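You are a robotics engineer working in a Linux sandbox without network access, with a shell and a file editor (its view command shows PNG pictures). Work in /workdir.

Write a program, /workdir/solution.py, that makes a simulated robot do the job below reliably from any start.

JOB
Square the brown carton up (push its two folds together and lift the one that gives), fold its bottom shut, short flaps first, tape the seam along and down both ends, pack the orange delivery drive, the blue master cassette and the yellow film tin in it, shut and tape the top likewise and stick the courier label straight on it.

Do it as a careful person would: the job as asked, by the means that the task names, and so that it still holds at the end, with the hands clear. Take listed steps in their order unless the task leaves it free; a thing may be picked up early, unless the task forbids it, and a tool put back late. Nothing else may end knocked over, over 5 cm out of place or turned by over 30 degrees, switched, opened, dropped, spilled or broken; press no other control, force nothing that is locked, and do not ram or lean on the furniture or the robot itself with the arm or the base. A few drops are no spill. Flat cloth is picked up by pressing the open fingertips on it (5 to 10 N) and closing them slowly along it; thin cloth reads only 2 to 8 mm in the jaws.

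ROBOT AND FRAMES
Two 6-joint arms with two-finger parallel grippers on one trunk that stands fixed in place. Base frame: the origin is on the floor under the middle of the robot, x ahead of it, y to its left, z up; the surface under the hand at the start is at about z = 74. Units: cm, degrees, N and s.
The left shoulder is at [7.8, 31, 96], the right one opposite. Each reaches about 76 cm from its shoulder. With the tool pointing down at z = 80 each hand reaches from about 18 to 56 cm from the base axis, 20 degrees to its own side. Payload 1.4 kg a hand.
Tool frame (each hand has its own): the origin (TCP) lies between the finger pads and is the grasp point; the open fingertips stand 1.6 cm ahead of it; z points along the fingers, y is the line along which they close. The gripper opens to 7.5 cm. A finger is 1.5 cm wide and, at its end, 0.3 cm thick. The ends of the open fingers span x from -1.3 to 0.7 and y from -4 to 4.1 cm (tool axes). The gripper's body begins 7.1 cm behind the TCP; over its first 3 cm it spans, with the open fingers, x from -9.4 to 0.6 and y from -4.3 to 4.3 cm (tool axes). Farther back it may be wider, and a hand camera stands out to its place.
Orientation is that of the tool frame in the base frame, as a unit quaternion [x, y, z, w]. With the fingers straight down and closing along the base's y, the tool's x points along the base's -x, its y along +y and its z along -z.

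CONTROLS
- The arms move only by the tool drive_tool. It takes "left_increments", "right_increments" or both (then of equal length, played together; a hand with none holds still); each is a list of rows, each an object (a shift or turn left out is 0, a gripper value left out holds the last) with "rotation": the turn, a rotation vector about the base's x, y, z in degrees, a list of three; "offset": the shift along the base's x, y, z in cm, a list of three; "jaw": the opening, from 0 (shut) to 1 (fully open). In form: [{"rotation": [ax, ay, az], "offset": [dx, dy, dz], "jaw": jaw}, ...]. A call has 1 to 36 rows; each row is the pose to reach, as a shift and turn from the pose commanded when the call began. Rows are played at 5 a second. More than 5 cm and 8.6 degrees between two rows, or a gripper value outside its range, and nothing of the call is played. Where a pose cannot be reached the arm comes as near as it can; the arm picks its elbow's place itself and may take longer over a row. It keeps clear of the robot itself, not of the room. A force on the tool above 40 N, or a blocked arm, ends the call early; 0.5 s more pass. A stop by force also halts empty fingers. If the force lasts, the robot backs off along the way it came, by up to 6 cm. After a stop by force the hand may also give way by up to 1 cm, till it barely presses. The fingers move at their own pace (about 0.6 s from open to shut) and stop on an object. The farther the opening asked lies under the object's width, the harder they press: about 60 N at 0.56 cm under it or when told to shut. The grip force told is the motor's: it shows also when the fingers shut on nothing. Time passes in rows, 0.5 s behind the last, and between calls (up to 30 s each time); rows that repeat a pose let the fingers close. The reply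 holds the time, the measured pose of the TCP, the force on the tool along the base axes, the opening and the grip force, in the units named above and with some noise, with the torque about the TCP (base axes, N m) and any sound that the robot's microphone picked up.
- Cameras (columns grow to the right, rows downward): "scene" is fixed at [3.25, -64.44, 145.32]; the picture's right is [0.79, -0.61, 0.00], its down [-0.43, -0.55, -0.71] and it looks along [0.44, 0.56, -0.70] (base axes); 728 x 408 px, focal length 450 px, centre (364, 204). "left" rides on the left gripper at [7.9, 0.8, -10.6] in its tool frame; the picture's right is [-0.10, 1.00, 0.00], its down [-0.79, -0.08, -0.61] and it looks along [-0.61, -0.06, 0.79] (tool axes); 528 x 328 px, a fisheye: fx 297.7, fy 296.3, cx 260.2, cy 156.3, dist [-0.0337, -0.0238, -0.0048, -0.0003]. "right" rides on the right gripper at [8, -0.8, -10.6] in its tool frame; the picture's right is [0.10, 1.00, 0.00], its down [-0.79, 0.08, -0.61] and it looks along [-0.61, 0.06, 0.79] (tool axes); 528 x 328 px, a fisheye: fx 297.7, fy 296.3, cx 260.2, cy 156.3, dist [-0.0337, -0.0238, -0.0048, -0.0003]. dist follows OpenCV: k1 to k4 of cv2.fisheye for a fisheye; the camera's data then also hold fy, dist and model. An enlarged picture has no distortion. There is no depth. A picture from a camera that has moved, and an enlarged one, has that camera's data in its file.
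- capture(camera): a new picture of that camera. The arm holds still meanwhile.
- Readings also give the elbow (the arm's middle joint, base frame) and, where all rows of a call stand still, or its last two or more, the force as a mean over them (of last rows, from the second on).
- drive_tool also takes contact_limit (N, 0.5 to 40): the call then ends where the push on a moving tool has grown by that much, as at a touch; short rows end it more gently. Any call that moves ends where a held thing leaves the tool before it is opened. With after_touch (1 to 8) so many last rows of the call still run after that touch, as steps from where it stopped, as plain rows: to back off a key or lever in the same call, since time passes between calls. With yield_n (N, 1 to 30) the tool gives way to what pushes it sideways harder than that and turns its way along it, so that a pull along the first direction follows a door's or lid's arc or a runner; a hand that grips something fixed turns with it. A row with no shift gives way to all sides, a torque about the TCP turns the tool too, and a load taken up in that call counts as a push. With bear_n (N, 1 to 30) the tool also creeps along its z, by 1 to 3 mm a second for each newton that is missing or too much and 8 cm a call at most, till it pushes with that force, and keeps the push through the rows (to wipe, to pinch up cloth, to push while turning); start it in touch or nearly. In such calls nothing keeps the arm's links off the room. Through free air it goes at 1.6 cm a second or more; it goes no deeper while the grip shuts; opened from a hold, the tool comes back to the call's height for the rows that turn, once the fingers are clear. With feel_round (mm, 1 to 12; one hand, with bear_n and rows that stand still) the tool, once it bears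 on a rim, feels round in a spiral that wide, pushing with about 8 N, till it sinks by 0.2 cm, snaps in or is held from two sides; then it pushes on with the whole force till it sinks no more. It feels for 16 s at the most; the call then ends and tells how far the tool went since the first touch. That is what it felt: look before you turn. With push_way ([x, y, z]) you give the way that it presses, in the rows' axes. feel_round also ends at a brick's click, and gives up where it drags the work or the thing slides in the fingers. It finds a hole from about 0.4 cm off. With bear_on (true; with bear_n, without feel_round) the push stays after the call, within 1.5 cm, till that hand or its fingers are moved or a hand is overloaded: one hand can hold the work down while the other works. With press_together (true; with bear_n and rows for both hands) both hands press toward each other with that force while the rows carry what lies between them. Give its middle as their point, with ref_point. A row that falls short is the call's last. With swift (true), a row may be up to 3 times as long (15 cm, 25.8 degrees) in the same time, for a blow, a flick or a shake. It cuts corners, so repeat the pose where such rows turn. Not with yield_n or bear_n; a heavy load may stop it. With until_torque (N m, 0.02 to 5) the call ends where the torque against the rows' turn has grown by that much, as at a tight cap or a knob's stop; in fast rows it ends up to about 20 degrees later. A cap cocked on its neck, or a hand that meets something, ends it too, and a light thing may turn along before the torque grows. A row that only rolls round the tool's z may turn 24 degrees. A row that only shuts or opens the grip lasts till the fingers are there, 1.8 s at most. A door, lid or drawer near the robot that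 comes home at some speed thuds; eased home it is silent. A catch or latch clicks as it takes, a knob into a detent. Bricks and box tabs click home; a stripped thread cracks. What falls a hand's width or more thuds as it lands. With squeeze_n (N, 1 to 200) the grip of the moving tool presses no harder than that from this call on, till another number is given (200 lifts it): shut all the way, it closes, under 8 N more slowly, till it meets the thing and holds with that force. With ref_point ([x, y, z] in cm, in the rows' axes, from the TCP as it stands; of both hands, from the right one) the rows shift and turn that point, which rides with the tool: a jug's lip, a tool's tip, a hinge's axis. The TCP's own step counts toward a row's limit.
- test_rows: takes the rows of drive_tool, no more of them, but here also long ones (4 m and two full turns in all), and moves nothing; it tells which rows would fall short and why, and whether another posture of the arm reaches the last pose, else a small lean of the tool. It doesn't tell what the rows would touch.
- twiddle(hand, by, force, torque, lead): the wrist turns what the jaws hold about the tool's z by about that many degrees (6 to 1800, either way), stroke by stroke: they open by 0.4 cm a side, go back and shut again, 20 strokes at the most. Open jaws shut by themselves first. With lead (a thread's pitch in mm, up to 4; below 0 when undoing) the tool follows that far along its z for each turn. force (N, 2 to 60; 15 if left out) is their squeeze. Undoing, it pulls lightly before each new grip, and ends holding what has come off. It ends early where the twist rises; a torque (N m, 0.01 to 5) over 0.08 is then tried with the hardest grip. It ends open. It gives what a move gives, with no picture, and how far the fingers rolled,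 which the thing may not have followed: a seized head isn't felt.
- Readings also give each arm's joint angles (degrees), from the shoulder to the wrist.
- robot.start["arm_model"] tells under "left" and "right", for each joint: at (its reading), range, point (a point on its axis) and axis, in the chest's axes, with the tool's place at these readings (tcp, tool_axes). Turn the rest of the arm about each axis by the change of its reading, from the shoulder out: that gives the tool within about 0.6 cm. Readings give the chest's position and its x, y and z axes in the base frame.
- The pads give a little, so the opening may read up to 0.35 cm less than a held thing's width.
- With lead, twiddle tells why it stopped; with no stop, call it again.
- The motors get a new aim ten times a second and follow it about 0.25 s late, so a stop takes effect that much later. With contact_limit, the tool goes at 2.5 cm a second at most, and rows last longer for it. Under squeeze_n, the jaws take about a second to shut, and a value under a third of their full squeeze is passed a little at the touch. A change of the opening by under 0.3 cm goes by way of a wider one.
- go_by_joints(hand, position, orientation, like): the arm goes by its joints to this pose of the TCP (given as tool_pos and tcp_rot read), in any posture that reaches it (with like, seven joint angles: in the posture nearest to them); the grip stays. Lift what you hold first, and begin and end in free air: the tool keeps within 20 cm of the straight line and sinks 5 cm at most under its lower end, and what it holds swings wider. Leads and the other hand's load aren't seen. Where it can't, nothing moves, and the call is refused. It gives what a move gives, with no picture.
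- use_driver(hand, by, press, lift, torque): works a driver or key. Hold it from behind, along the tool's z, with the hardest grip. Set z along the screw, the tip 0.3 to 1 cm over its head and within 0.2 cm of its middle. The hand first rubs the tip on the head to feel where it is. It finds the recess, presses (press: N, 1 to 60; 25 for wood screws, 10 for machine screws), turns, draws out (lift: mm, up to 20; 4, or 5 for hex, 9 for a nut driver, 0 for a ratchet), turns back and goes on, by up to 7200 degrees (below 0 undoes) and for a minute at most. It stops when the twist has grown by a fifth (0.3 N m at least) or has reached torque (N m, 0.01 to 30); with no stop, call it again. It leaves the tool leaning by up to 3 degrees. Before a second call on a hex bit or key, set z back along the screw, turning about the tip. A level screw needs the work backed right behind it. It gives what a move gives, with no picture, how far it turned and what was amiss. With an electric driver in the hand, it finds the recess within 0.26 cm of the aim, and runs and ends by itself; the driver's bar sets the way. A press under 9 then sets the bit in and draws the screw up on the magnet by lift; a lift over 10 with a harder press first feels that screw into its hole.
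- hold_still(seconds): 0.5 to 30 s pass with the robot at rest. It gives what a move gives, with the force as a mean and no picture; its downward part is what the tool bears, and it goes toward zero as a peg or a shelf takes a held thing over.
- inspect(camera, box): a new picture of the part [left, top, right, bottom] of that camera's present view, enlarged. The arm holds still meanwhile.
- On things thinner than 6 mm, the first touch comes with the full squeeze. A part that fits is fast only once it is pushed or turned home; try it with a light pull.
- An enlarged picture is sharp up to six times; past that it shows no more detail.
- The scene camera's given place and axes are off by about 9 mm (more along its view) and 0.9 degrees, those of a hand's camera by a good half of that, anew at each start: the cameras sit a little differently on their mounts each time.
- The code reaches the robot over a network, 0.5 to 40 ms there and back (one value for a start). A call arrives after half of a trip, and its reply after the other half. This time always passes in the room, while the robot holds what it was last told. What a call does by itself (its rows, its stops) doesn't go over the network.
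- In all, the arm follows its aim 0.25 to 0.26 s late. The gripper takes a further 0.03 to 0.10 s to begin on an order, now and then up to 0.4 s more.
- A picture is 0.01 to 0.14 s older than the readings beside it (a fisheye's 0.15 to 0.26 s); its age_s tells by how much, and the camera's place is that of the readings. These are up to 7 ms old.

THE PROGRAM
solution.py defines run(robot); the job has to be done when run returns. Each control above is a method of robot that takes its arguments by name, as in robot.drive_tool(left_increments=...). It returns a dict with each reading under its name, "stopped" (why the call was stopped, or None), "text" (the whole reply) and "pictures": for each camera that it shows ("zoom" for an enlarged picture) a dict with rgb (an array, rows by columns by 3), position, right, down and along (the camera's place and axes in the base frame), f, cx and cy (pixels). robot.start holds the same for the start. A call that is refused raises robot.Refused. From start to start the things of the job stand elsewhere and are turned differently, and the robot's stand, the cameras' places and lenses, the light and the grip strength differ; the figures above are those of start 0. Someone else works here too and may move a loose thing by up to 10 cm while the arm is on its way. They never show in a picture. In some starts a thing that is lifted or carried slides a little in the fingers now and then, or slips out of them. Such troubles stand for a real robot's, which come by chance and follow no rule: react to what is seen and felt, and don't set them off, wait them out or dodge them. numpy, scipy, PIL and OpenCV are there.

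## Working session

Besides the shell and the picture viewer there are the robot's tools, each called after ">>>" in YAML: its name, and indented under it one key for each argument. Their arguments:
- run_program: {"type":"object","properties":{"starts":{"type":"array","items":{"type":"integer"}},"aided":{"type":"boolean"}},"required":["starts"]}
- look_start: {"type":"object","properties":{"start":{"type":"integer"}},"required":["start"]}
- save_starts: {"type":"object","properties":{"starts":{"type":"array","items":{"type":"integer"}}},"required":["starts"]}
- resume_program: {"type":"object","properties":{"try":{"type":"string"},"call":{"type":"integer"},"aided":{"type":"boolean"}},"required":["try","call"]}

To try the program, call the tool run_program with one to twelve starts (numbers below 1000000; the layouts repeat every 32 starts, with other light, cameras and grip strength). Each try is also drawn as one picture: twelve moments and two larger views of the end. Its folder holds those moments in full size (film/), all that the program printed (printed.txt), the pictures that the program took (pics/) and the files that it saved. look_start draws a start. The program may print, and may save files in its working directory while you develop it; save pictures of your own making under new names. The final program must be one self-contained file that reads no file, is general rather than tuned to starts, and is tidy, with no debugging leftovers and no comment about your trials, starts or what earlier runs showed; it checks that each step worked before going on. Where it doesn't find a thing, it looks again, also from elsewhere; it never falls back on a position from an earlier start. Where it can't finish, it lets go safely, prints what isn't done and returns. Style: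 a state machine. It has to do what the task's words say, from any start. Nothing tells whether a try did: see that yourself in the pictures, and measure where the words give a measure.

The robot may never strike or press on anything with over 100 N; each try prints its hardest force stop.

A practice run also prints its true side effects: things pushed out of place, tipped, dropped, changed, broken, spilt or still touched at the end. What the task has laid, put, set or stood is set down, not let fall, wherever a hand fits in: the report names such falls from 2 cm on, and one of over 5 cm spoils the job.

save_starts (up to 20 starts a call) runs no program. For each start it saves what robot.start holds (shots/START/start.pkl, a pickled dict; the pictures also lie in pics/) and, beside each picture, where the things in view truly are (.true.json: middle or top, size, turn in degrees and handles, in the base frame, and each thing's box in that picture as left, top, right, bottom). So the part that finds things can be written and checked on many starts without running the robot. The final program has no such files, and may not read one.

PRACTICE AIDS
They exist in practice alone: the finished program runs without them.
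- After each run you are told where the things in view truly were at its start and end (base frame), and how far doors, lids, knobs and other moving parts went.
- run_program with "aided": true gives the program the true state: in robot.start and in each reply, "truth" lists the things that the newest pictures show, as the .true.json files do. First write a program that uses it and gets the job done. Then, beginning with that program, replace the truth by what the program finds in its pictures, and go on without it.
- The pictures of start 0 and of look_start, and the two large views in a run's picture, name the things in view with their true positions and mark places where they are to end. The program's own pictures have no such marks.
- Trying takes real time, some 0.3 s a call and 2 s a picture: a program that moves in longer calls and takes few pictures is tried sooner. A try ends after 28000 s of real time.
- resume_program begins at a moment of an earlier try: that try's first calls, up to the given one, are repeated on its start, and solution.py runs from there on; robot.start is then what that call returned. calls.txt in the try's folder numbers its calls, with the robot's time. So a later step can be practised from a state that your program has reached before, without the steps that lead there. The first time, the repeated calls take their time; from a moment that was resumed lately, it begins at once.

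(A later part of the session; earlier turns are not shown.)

```bash
cd /workdir && for f in e17 e18 e19 e21 e22 e24 e25 e26; do echo "#### $f"; cat exp/$f.py; done
```

```text
#### e17
ROLLER=vec(14.1,-5,0); hold=Pose((-6.3,-1.7,0.0),turn(Y,-30)@turn(Z,180)@DOWN); pt=hold.inv()@ROLLER
def gun_setup(s,A,held=False):
    global B,d,top,v,yw
    B,th=true_box(s.T,s.fresh); yw=wrap(heading(B.R[:,0]),180); d=-(turn(Z,yw)@X); top=B.p+4.98*Z; v=np.cross(d,Z)
    if held: A.load['right']=(4.7,hold.inv()@vec(1.5,0,0)); POINT['right']=pt
def GR(a):
    ca,sa=math.cos(math.radians(a)),math.sin(math.radians(a)); gx=-Z*ca-d*sa; gy=-d*ca+Z*sa; return np.array([gx,gy,np.cross(gx,gy)]).T
def GP(A,u,z,a,f=(0,0,0),side=0):
    POINT['right']=pt
    return A.pushing('right',placing(ROLLER,top+u*d+z*Z+side*v,GR(a))@hold,f[0]*d+f[1]*v+f[2]*Z,pt)
def where(A): r=A.pose('right')@pt-top; return vec(r@d,r@v,r[2])
def give(A):
    M=A.model['right']; P,pts,ax=M.chain(A.joints('right')); J=np.cross(ax,P@pt-pts)@np.array([d,v,Z]).T
    return np.radians(J.T@(J/M.STIFFNESS[:,None]))
def grep(A,t):
    s=A.robot; s.mark({'aim': {h: (A.aim[h].p, A.aim[h].R) for h in HANDS}}); g=s.T.get('red tape gun'); E=A.pose('right')@hold.inv(); f=A.felt('right',pt); x=''
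    if 'red tape gun' in s.fresh:
        e0=g['centre']-E.p; e1=g['handles'][0]-E@vec(-9.35,-1.75,0); r=E@ROLLER+e0+(e0-e1)*1.5-top
        x='true %.1f,%.1f,%.1f'%(r@d,r@v,g.get('foot_top_z',[0])[0]+1.25-top[2])
    log('#%d %s at %.1f,%.1f,%.1f'%(s.n,t,*where(A)),x,'a%.0f F%.1f,%.1f,%.1f w%.2f'%(math.degrees(math.atan2(-E.R[:,0]@d,-E.R[2,0])),f@d,f@v,f[2],A.width('right')),s.carton().replace(' r-0','').replace(' r0','').replace(' p-180','').replace(' p180','').split(' top')[0])
def step(A,u,z,a,f,side=0,t='',speed=5):
    A.move(right=GP(A,u,z,a,f,side),speed=speed,spin=25); F=vec(*f)+np.linalg.solve(give(A),vec(u,side,z)-where(A)); grep(A,t+'[%.1f,%.1f,%.1f]'%tuple(F)); return F
def LP(A,u,z,f,side=0,phi=25,yaw=0): return HP(A,'left',top+u*d+z*Z+side*v,0,phi,0,yw+yaw,-f*Z)
def main(s,A):
    if REPLICA:
        A.move(**{h:HP(A,h,vec(44,-8+SIDE[h]*6,97),40,15,0,-20) for h in HANDS},jaws={'left':0,'right':0}); s._r.put(Pose((44.2,-8.2,85.5),turn(Z,-20)@turn(X,180)),88,{'left bottom flap':88,'right bottom flap':88,'front bottom flap':45,'back bottom flap':45}); A.grip(left=0,right=0)
    gun_setup(s,A)
    if REPLICA:
        A.move(**{h:[HP(A,h,top+SIDE[h]*3*v+3.5*Z,36,15,0,yw,-3*Z-SIDE[h]*3*v),HP(A,h,top+SIDE[h]*1.3*v,28,15,0,yw,-9*Z)] for h in HANDS},speed=4); rep(A,'shut'); r=A.pose('right')@TIP
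        A.move(left=A.aim['left'].shifted(vec(0,3,8)),right=HP(A,'right',r,52,10,0,yw,f=-9*Z))
        A.move(left=LP(A,5,6.5,0,1.8),jaws={'left':0.5})
        A.move(left=[LP(A,5,4,0,1.5),LP(A,5,2.5,5,0.4),LP(A,5,0,8),LP(A,5,0,22)],speed=4); rep(A,'press')
        A.move(right=A.aim['right'].shifted(vec(0,-8,6)))
        G=Pose((48.7,-35.6,76.9),turn(Z,4)); h0=Pose((-6.3,-1.7,0.0),turn(Y,-30)@DOWN)
        A.move(right=(G@h0).shifted(12*Z),jaws={'right':0.6})
        A.move(right=G@h0,speed=8); A.grip(right=0)
        A.move(right=[A.pushing('right',Pose(G.p,turn(Z,y))@h0,3*Z,h0.inv()@vec(1.5,0,0)) for y in(4,20,35,50,62)]); A.move(right=Pose(G.p,turn(Z,62))@h0); A.grip(right=0.6)
        G=A.pose('right')@h0.inv(); g=s.T['red tape gun']; G=Pose(g['centre'],turn(Z,g['yaw'])); p=G@hold.p+11*Z
        A.move(right=A.swing('right',A.aim['right'].shifted(11*Z),(G@hold).shifted(11*Z))); show(A,'over',['right'],0)
        A.move(right=G@hold,speed=8); A.grip(right=0); show(A,'held',['right'],0); snap(s,G.p,15)
    else: A.move(left=LP(A,5,0.6,23),speed=4)
    gun_setup(s,A,True); P=A.aim['right']
    A.move(right=[A.pushing('right',P.shifted(z*Z),(0,0,0)) for z in(1,18)],speed=10); grep(A,'up')
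    A.move(right=A.swing('right',GP(A,-15,0,10,side=-18))+[GP(A,-14.5,-4.5,5)]); grep(A,'before'); snap(s,top+8*Z,25)
    F=vec(0,0,0)
    for k in range(2): F=np.clip(step(A,-13.5,-4.5,5,F,t='trim'),-4,4)
    for f in (0.5,1.5,2.5,3.5):
        F=np.clip(step(A,-11.6,-4.5,5,(f,F[1],F[2]),t='f%.1f'%f),-4,4)
    for z in (-3.5,-2.5,-1.5):
        F=np.clip(step(A,where(A)[0],z,5,(3.5,F[1],F[2]),t='z%.1f'%z),-6,6)
#### e18
ROLLER=vec(14.1,-5,0); hold=Pose((-6.3,-1.7,0.0),turn(Y,-30)@turn(Z,180)@DOWN); pt=hold.inv()@ROLLER
def gun_setup(s,A,held=False):
    global B,d,top,v,yw
    B,th=true_box(s.T,s.fresh); yw=wrap(heading(B.R[:,0]),180); d=-(turn(Z,yw)@X); top=B.p+4.98*Z; v=np.cross(d,Z)
    if held: A.load['right']=(4.7,hold.inv()@vec(1.5,0,0)); POINT['right']=pt
def GR(a):
    ca,sa=math.cos(math.radians(a)),math.sin(math.radians(a)); gx=-Z*ca-d*sa; gy=-d*ca+Z*sa; return np.array([gx,gy,np.cross(gx,gy)]).T
def GP(A,u,z,a,f=(0,0,0),side=0):
    POINT['right']=pt
    return A.pushing('right',placing(ROLLER,top+u*d+z*Z+side*v,GR(a))@hold,f[0]*d+f[1]*v+f[2]*Z,pt)
def where(A): r=A.pose('right')@pt-top; return vec(r@d,r@v,r[2])
def give(A):
    M=A.model['right']; P,pts,ax=M.chain(A.joints('right')); J=np.cross(ax,P@pt-pts)@np.array([d,v,Z]).T
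    return np.radians(J.T@(J/M.STIFFNESS[:,None]))
def grep(A,t):
    s=A.robot; s.mark({'aim': {h: (A.aim[h].p, A.aim[h].R) for h in HANDS}}); g=s.T.get('red tape gun'); E=A.pose('right')@hold.inv(); f=A.felt('right',pt); x=''
    if 'red tape gun' in s.fresh:
        e0=g['centre']-E.p; e1=g['handles'][0]-E@vec(-9.35,-1.75,0); r=E@ROLLER+e0+(e0-e1)*1.5-top
        x='true %.1f,%.1f,%.1f'%(r@d,r@v,g.get('foot_top_z',[0])[0]+1.25-top[2])
    log('#%d %s at %.1f,%.1f,%.1f'%(s.n,t,*where(A)),x,'a%.0f F%.1f,%.1f,%.1f w%.2f'%(math.degrees(math.atan2(-E.R[:,0]@d,-E.R[2,0])),f@d,f@v,f[2],A.width('right')),s.carton().replace(' r-0','').replace(' r0','').replace(' p-180','').replace(' p180','').split(' top')[0])
def step(A,u,z,a,f,side=0,t='',speed=5):
    A.move(right=GP(A,u,z,a,f,side),speed=speed,spin=25); F=vec(*f)+np.linalg.solve(give(A),vec(u,side,z)-where(A)); grep(A,t+'[%.1f,%.1f,%.1f]'%tuple(F)); return F
def LP(A,u,z,f,side=0,phi=25,yaw=0): return HP(A,'left',top+u*d+z*Z+side*v,0,phi,0,yw+yaw,-f*Z)
def main(s,A):
    gun_setup(s,A,True); F=vec(0,0,0)
    F=step(A,-11.9,-0.2,5,(3.5,0,0),t='z0')
    F=step(A,-11.9,0.3,5,(1.2,0,0),t='ease')
    for u,z in ((-11.5,1),(-11,1.6),(-10.5,2)): F=step(A,u,z,7,(1.2,0,0.5),t='over')
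    snap(s,top-10*d,7)
    for f in (3,7): F=np.clip(step(A,-9,1.5,8,(0.5,0,-f),t='down'),-4,4)
    for u in (-7,-5): F=np.clip(step(A,u,where(A)[2],10,(F[0],F[1],-7),t='u%d'%u),-4,4)
    snap(s,top-8*d,8)
    A.move(left=[LP(A,5,0.6,0),LP(A,5,7,0,2)],speed=8); grep(A,'left off')
    A.move(left=LP(A,3,8,0,14,35,-70)); s.capture(camera='left'); snap(s,top-2*d,12)
#### e19
ROLLER=vec(14.1,-5,0); hold=Pose((-6.3,-1.7,0.0),turn(Y,-30)@turn(Z,180)@DOWN); pt=hold.inv()@ROLLER
def gun_setup(s,A,held=False):
    global B,d,top,v,yw
    B,th=true_box(s.T,s.fresh); yw=wrap(heading(B.R[:,0]),180); d=-(turn(Z,yw)@X); top=B.p+4.98*Z; v=np.cross(d,Z)
    if held: A.load['right']=(4.7,hold.inv()@vec(1.5,0,0)); POINT['right']=pt
def GR(a):
    ca,sa=math.cos(math.radians(a)),math.sin(math.radians(a)); gx=-Z*ca-d*sa; gy=-d*ca+Z*sa; return np.array([gx,gy,np.cross(gx,gy)]).T
def GP(A,u,z,a,f=(0,0,0),side=0):
    POINT['right']=pt
    return A.pushing('right',placing(ROLLER,top+u*d+z*Z+side*v,GR(a))@hold,f[0]*d+f[1]*v+f[2]*Z,pt)
def where(A): r=A.pose('right')@pt-top; return vec(r@d,r@v,r[2])
def give(A):
    M=A.model['right']; P,pts,ax=M.chain(A.joints('right')); J=np.cross(ax,P@pt-pts)@np.array([d,v,Z]).T
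    return np.radians(J.T@(J/M.STIFFNESS[:,None]))
def grep(A,t):
    s=A.robot; s.mark({'aim': {h: (A.aim[h].p, A.aim[h].R) for h in HANDS}}); g=s.T.get('red tape gun'); E=A.pose('right')@hold.inv(); f=A.felt('right',pt); x=''
    if 'red tape gun' in s.fresh:
        e0=g['centre']-E.p; e1=g['handles'][0]-E@vec(-9.35,-1.75,0); r=E@ROLLER+e0+(e0-e1)*1.5-top
        x='true %.1f,%.1f,%.1f'%(r@d,r@v,r[2])
    log('#%d %s at %.1f,%.1f,%.1f'%(s.n,t,*where(A)),x,'a%.0f F%.1f,%.1f,%.1f w%.2f'%(math.degrees(math.atan2(-E.R[:,0]@d,-E.R[2,0])),f@d,f@v,f[2],A.width('right')),s.carton().replace(' r-0','').replace(' r0','').replace(' p-180','').replace(' p180','').split(' top')[0])
def step(A,u,z,a,f,side=0,t='',speed=5):
    A.move(right=GP(A,u,z,a,f,side),speed=speed,spin=25); F=vec(*f)+np.linalg.solve(give(A),vec(u,side,z)-where(A)); grep(A,t+'[%.1f,%.1f,%.1f]'%tuple(F)); return F
def LP(A,u,z,f,side=0,phi=25,yaw=0): return HP(A,'left',top+u*d+z*Z+side*v,0,phi,0,yw+yaw,-f*Z)
def main(s,A):
    gun_setup(s,A,True); F=vec(0.4,0,0); c=lambda F:np.clip(F,-1.2,1.2)
    A.move(left=LP(A,-5,7,0,9,55,-70),jaws={'left':1}); s.inspect(camera='left',box=[150,20,370,157])
    for u,a in ((-2,15),(1,22),(4,30),(6,38),(7,45),(8,52),(9,60)): F=c(step(A,u,where(A)[2],a,(0.4,F[1],-6),t='u%d'%u))
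    A.move(left=[LP(A,-3,4,0,0,35,-70),LP(A,-3,0.4,0,0,35,-70),LP(A,-3,0.4,18,0,35,-70)],speed=8); rep(A,'left on',['left'])
    snap(s,top+3*d,12)
    step(A,10.0,1.6,62,(0.2,0,-1),t='ease')
    step(A,12.8,1.0,65,(0,0,0),t='out')
    step(A,12.8,-2.0,65,(0,0,0),t='dn'); snap(s,top+10*d,9)
    for f in (1.5,3,4.5): F=c(step(A,12,-2,65,(-f,0,0),t='f%.1f'%f))
    for z in (-3,-4,-5): F=c(step(A,where(A)[0],z,65,(-4.5,F[1],F[2]),t='z%d'%z))
    snap(s,top+10*d,9)
    for a in (55,45,38,31,24): F=c(step(A,where(A)[0],-5,a,(-4.5,F[1],F[2]),t='a%d'%a))
    snap(s,top+10*d,9)
    step(A,16,-5,30,(0,0,0),t='away'); snap(s,top+10*d,9)
#### e21
ROLLER=vec(14.1,-5,0); hold=Pose((-6.3,-1.7,0.0),turn(Y,-30)@turn(Z,180)@DOWN); pt=hold.inv()@ROLLER
def gun_setup(s,A,held=False):
    global B,d,top,v,yw
    B,th=true_box(s.T,s.fresh); yw=wrap(heading(B.R[:,0]),180); d=-(turn(Z,yw)@X); top=B.p+4.98*Z; v=np.cross(d,Z)
    if held: A.load['right']=(4.7,hold.inv()@vec(1.5,0,0)); POINT['right']=pt
def GR(a):
    ca,sa=math.cos(math.radians(a)),math.sin(math.radians(a)); gx=-Z*ca-d*sa; gy=-d*ca+Z*sa; return np.array([gx,gy,np.cross(gx,gy)]).T
def GP(A,u,z,a,f=(0,0,0),side=0):
    POINT['right']=pt
    return A.pushing('right',placing(ROLLER,top+u*d+z*Z+side*v,GR(a))@hold,f[0]*d+f[1]*v+f[2]*Z,pt)
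def where(A): r=A.pose('right')@pt-top; return vec(r@d,r@v,r[2])
def give(A):
    M=A.model['right']; P,pts,ax=M.chain(A.joints('right')); J=np.cross(ax,P@pt-pts)@np.array([d,v,Z]).T
    return np.radians(J.T@(J/M.STIFFNESS[:,None]))
def grep(A,t):
    s=A.robot; s.mark({'aim': {h: (A.aim[h].p, A.aim[h].R) for h in HANDS}}); g=s.T.get('red tape gun'); E=A.pose('right')@hold.inv(); f=A.felt('right',pt); x=''
    if 'red tape gun' in s.fresh:
        c=np.array(g['centre']); e=c-g['handles'][0]; a=math.degrees(math.atan2(-e@d,-e[2]))-10.6; r=c+GR(a)@ROLLER-top
        x='true u%.1f z%.1f a%.0f t%d'%(r@d,r[2],a,g['tilt'])
    log('#%d %s at %.1f,%.1f,%.1f'%(s.n,t,*where(A)),x,'a%.0f F%.1f,%.1f,%.1f w%.2f'%(math.degrees(math.atan2(-E.R[:,0]@d,-E.R[2,0])),f@d,f@v,f[2],A.width('right')),s.carton().replace(' r-0','').replace(' r0','').replace(' p-180','').replace(' p180','').split(' top')[0])
def step(A,u,z,a,f,side=0,t='',speed=5):
    A.move(right=GP(A,u,z,a,f,side),speed=speed,spin=25); F=vec(*f)+np.linalg.solve(give(A),vec(u,side,z)-where(A)); grep(A,t+'[%.1f,%.1f,%.1f]'%tuple(F)); return F
def LP(A,u,z,f,side=0,phi=25,yaw=0): return HP(A,'left',top+u*d+z*Z+side*v,0,phi,0,yw+yaw,-f*Z)
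def main(s,A):
    gun_setup(s,A,True); c=lambda F:np.clip(F,-1.2,1.2)
    step(A,12.8,-1.3,65,(-5,0.5,-2),t='f')
    for z in (-2,-2.7,-3.4,-4.1,-4.8,-5.5,-6.2,-6.9,-7.6): step(A,12.8,z,65,(-5,0.5,-6),t='z%.1f'%z)
    snap(s,top+10*d,7)
    for a in (55,46,38,30): step(A,where(A)[0],where(A)[2]-0.4,a,(-4,0,-1),t='a%d'%a)
    step(A,18,-3,30,(0,0,0),t='away')
    step(A,18,0,20,(0,0,0),side=-8,t='away',speed=10); step(A,8,5,10,(0,0,0),side=-25,t='away',speed=15)
    A.move(left=[LP(A,-3,0.4,0,0,35,-70),LP(A,-3,6,0,0,35,-70),LP(A,18,1,0,0,15,0)]); s.capture(camera='left')
    A.move(left=[LP(A,14,5,0,0,15,0),LP(A,0,6,0,0,0,-120),LP(A,0,0.4,6,0,0,-120)])
    A.move(left=[LP(A,0,0.4,6,0,0,y) for y in range(-120,81,20)]+[LP(A,0,6,0,0,0,80)]); rep(A,'turned')
    A.move(left=[LP(A,14,5,0,0,15,0),LP(A,18,1,0,0,15,0)]); s.capture(camera='left'); snap(s,top,12)
#### e22
def lab(s,A,t):
    l=s.T['courier label']; show(A,t,['left'],0); log('   label',l['centre'],l['yaw'],l['tilt'],l['foot_top_z'],'' if 'courier label' in s.fresh else 'old')
def main(s,A):
    l=s.T['courier label']; hd=l['yaw']+90; e=turn(Z,hd)@X; p=np.array(l['centre'])-3.3*e
    P=lambda q,phi=25:HP(A,"left",q,0,90-phi,-90,hd)
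    log(A.model['left'].solve(P(p)),A.model['left'].solve(P(p-4*e+1*Z)))
    A.move(left=A.swing('left',P(p-6*e+14*Z,35)),jaws={'left':0.45})
    A.move(left=P(p-4*e+1*Z,35)); lab(s,A,'before')
    if not REPLICA: s.capture(camera='left')
    A.move(left=P(p),speed=5); lab(s,A,'at'); snap(s,p,7)
    A.grip(left=0); lab(s,A,'shut'); snap(s,p,7)
    A.move(left=P(p-3*e+1*Z),speed=4); lab(s,A,'pull')
    A.move(left=P(p-8*e+4*Z,30),speed=4); lab(s,A,'pull'); snap(s,p,9)
    A.move(left=P(p-10*e+14*Z,30),speed=8); lab(s,A,'up'); snap(s,p-7*e+11*Z,9)
    if not REPLICA: s.capture(camera='left')
    show(A,'end')
#### e24
ROLLER=vec(14.1,-5,0); hold=Pose((-6.3,-1.7,0.0),turn(Y,-30)@turn(Z,180)@DOWN); pt=hold.inv()@ROLLER
def gun_setup(s,A,held=False):
    global B,d,top,v,yw
    B,th=true_box(s.T,s.fresh); yw=wrap(heading(B.R[:,0]),180); d=-(turn(Z,yw)@X); top=B.p+4.98*Z; v=np.cross(d,Z)
    if held: A.load['right']=(4.7,hold.inv()@vec(1.5,0,0)); POINT['right']=pt
def GR(a):
    ca,sa=math.cos(math.radians(a)),math.sin(math.radians(a)); gx=-Z*ca-d*sa; gy=-d*ca+Z*sa; return np.array([gx,gy,np.cross(gx,gy)]).T
def GP(A,u,z,a,f=(0,0,0),side=0):
    POINT['right']=pt
    return A.pushing('right',placing(ROLLER,top+u*d+z*Z+side*v,GR(a))@hold,f[0]*d+f[1]*v+f[2]*Z,pt)
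def where(A): r=A.pose('right')@pt-top; return vec(r@d,r@v,r[2])
def give(A):
    M=A.model['right']; P,pts,ax=M.chain(A.joints('right')); J=np.cross(ax,P@pt-pts)@np.array([d,v,Z]).T
    return np.radians(J.T@(J/M.STIFFNESS[:,None]))
def grep(A,t):
    s=A.robot; s.mark({'aim': {h: (A.aim[h].p, A.aim[h].R) for h in HANDS}}); g=s.T.get('red tape gun'); E=A.pose('right')@hold.inv(); f=A.felt('right',pt); x=''
    if 'red tape gun' in s.fresh:
        c=np.array(g['centre']); e=c-g['handles'][0]; a=math.degrees(math.atan2(-e@d,-e[2]))-10.6; r=c+GR(a)@ROLLER-top
        x='true u%.1f z%.1f a%.0f t%d'%(r@d,r[2],a,g['tilt'])
    log('#%d %s at %.1f,%.1f,%.1f'%(s.n,t,*where(A)),x,'a%.0f F%.1f,%.1f,%.1f w%.2f'%(math.degrees(math.atan2(-E.R[:,0]@d,-E.R[2,0])),f@d,f@v,f[2],A.width('right')),s.carton().replace(' r-0','').replace(' r0','').replace(' p-180','').replace(' p180','').split(' top')[0])
def step(A,u,z,a,f,side=0,t='',speed=5):
    A.move(right=GP(A,u,z,a,f,side),speed=speed,spin=25); F=vec(*f)+np.linalg.solve(give(A),vec(u,side,z)-where(A)); grep(A,t+'[%.1f,%.1f,%.1f]'%tuple(F)); return F
def LP(A,u,z,f,side=0,phi=25,yaw=0): return HP(A,'left',top+u*d+z*Z+side*v,0,phi,0,yw+yaw,-f*Z)
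def lab(s,A,t):
    l=s.T['courier label']; show(A,t,HANDS,0); log('   label',l['centre'],l['yaw'],l['tilt'],l['foot_top_z'],'' if 'courier label' in s.fresh else 'old')
def main(s,A):
    hd=-3; e=turn(Z,hd)@X; c=vec(48.4,-14.1,90.4)
    P=lambda u,z,phi=28,f=0:HP(A,'left',c+u*e+z*Z,0,90-phi,-90,hd,-f*Z)
    A.load['right']=(4.7,hold.inv()@vec(1.5,0,0)); G=Pose((46,-38,76.9),turn(Z,62))@hold
    A.move(right=A.swing('right',A.pushing('right',G.shifted(18*Z),(0,0,0)))); A.move(right=A.pushing('right',G,(0,0,0)),speed=10)
    A.load['right']=(0,X); A.move(right=G); A.grip(right=0.6); log(s.T['red tape gun'])
    Q=lambda u,z,f=0,side=0:HP(A,'right',c+u*e+z*Z+side*Y,0,35,0,20,-f*Z)
    A.move(right=A.swing('right',G.shifted(14*Z),Q(0,10,0,-18),Q(5,5)),jaws={'right':0.6})
    A.move(left=[P(-2.6,2),P(-2.7,0.6)],speed=3); lab(s,A,'down')
    A.move(right=[Q(4.5,0.5),Q(4.5,0.5,8)],speed=5,jaws={'right':0.3}); lab(s,A,'hold'); snap(s,c,9)
    A.move(left=P(-2.7,1.0),jaws={'left':0.15},dwell=3); lab(s,A,'open')
    for u in (-5,-7,-10): A.move(left=P(u,1.5),speed=3); lab(s,A,'back')
    snap(s,c,9)
    A.move(left=P(-14,8).shifted(20*Y)); lab(s,A,'away')
    A.move(right=[Q(4.5,0.5),Q(4.5,4),Q(-3,4),Q(-3,0.5),Q(-3,0.5,8),Q(-3,0.5),Q(-3,7)],speed=8); lab(s,A,'pressed'); s.capture(camera='right')
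    show(A,'end')
#### e25
def main(s,A):
    if REPLICA:
        A.move(left=HP(A,'left',(35,7,99),20,15),right=HP(A,'right',(45,-14,97),0,35)); m=s._r.m
        for w in('left','right','front','back'): m.joint(w+' bottom flap').range[:]=(1.56,1.575)
        m.joint('left wall').range[:]=(1.54,1.56)
        s._r.put(Pose((49.1,-14,85.5),turn(Z,-4)@turn(X,180)),89,{w+' bottom flap':90 for w in('left','right','front','back')}); A.grip(left=0,right=0)
    B,th=true_box(s.T,s.fresh); yaw=heading(B.R[:,0]); c0=B.p*vec(1,1,0); c1=vec(42,-6,0)
    def top(c,yaw,z,f=0): return {h:HP(A,h,c+turn(Z,yaw)@vec(-5.5,4.2,0)*SIDE[h]+(90.4+z)*Z,25,25,0,0,-f*Z) for h in HANDS}
    def go(K,sp=6,**k): A.move(**{h:[x[h] for x in K] for h in HANDS},speed=sp,**k)
    k=top(c0,yaw,5); A.move(**{h:A.swing(h,k[h]) for h in HANDS},jaws={'left':0,'right':0})
    go([top(c0,yaw,0.5),top(c0,yaw,0.5,5)]); rep(A,'on')
    go([top(c0+t*(c1-c0),yaw+t*(-95-yaw),0.5,5) for t in np.linspace(0,1,10)]); rep(A,'turned')
    go([top(c1,-93,0.5),top(c1,-93,5)]); rep(A,'off')
    B,th=true_box(s.T,s.fresh); yaw=wrap(heading(B.R[:,0])-90,180); Rz=turn(Z,yaw); c=B.p*vec(1,1,0)
    def ends(x,z,out=0,f=0): return {h:HP(A,h,c+Rz@vec(x,SIDE[h]*(10.6+out),z),48,15,0,yaw,-SIDE[h]*f*Rz@Y) for h in HANDS}
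    go([ends(-2,96,5)],15); 
    if not REPLICA: snap(s,B.p,14)
    go([ends(-2,77.8,3)],15); go([ends(-2,77.8),ends(-2,77.8,0,4)],4); rep(A,'grip')
    for x,z in ((-1,81),(1,84),(1,86),(1,89),(1,92)): go([ends(x,z,0,4)],5); rep(A,'z%d'%z)
    snap(s,B.p,18)
    go([ends(1,86.8,0,4)],4); rep(A,'down'); go([ends(1,86.8,0,0),ends(1,87,3),ends(1,95,5)],5); rep(A,'off'); snap(s,B.p,18)
#### e26
def viewing(target,dist,yaw,phi,b=0):
    R=turn(Z,yaw)@turn(Y,-phi)@turn(X,b)@DOWN
    return placing(vec(8,0,-10.6)+dist*(turn(Y,-22)@Z),target,R)
def main(s,A):
    t=s.T['carton']; c=np.array(t['centre'])+turn(Z,t['yaw'])@X*6.5
    park={h:placing(TIP,(28,42*SIDE[h],98),turn(Y,-15)@DOWN) for h in HANDS}
    A.move(**park)
    for h in HANDS:
        sg=SIDE[h]
        for dist,yaw,phi,b in ((42,-20,10,0),(40,-50,12,0),(40,-85,5,0),(38,-85,-20,0),(40,-50,12,0),(42,-10,15,-25),(42,-10,15,-45),(42,-20,10,0)):
            if h=='right': yaw+=10
            else: yaw-=15; phi=max(phi,0)+(18 if b==0 else 0)
            P=viewing(c,dist,sg*yaw,phi,sg*b); q,miss=A.model[h].solve(P)
            A.move(**{h:A.swing(h,P)},dwell=2); log(h,P.p,q.round(),round(miss,1))
            if not REPLICA: s.capture(camera=h)
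        A.move(**{h:A.swing(h,park[h])})
    if not REPLICA: s.capture(camera='scene')
```

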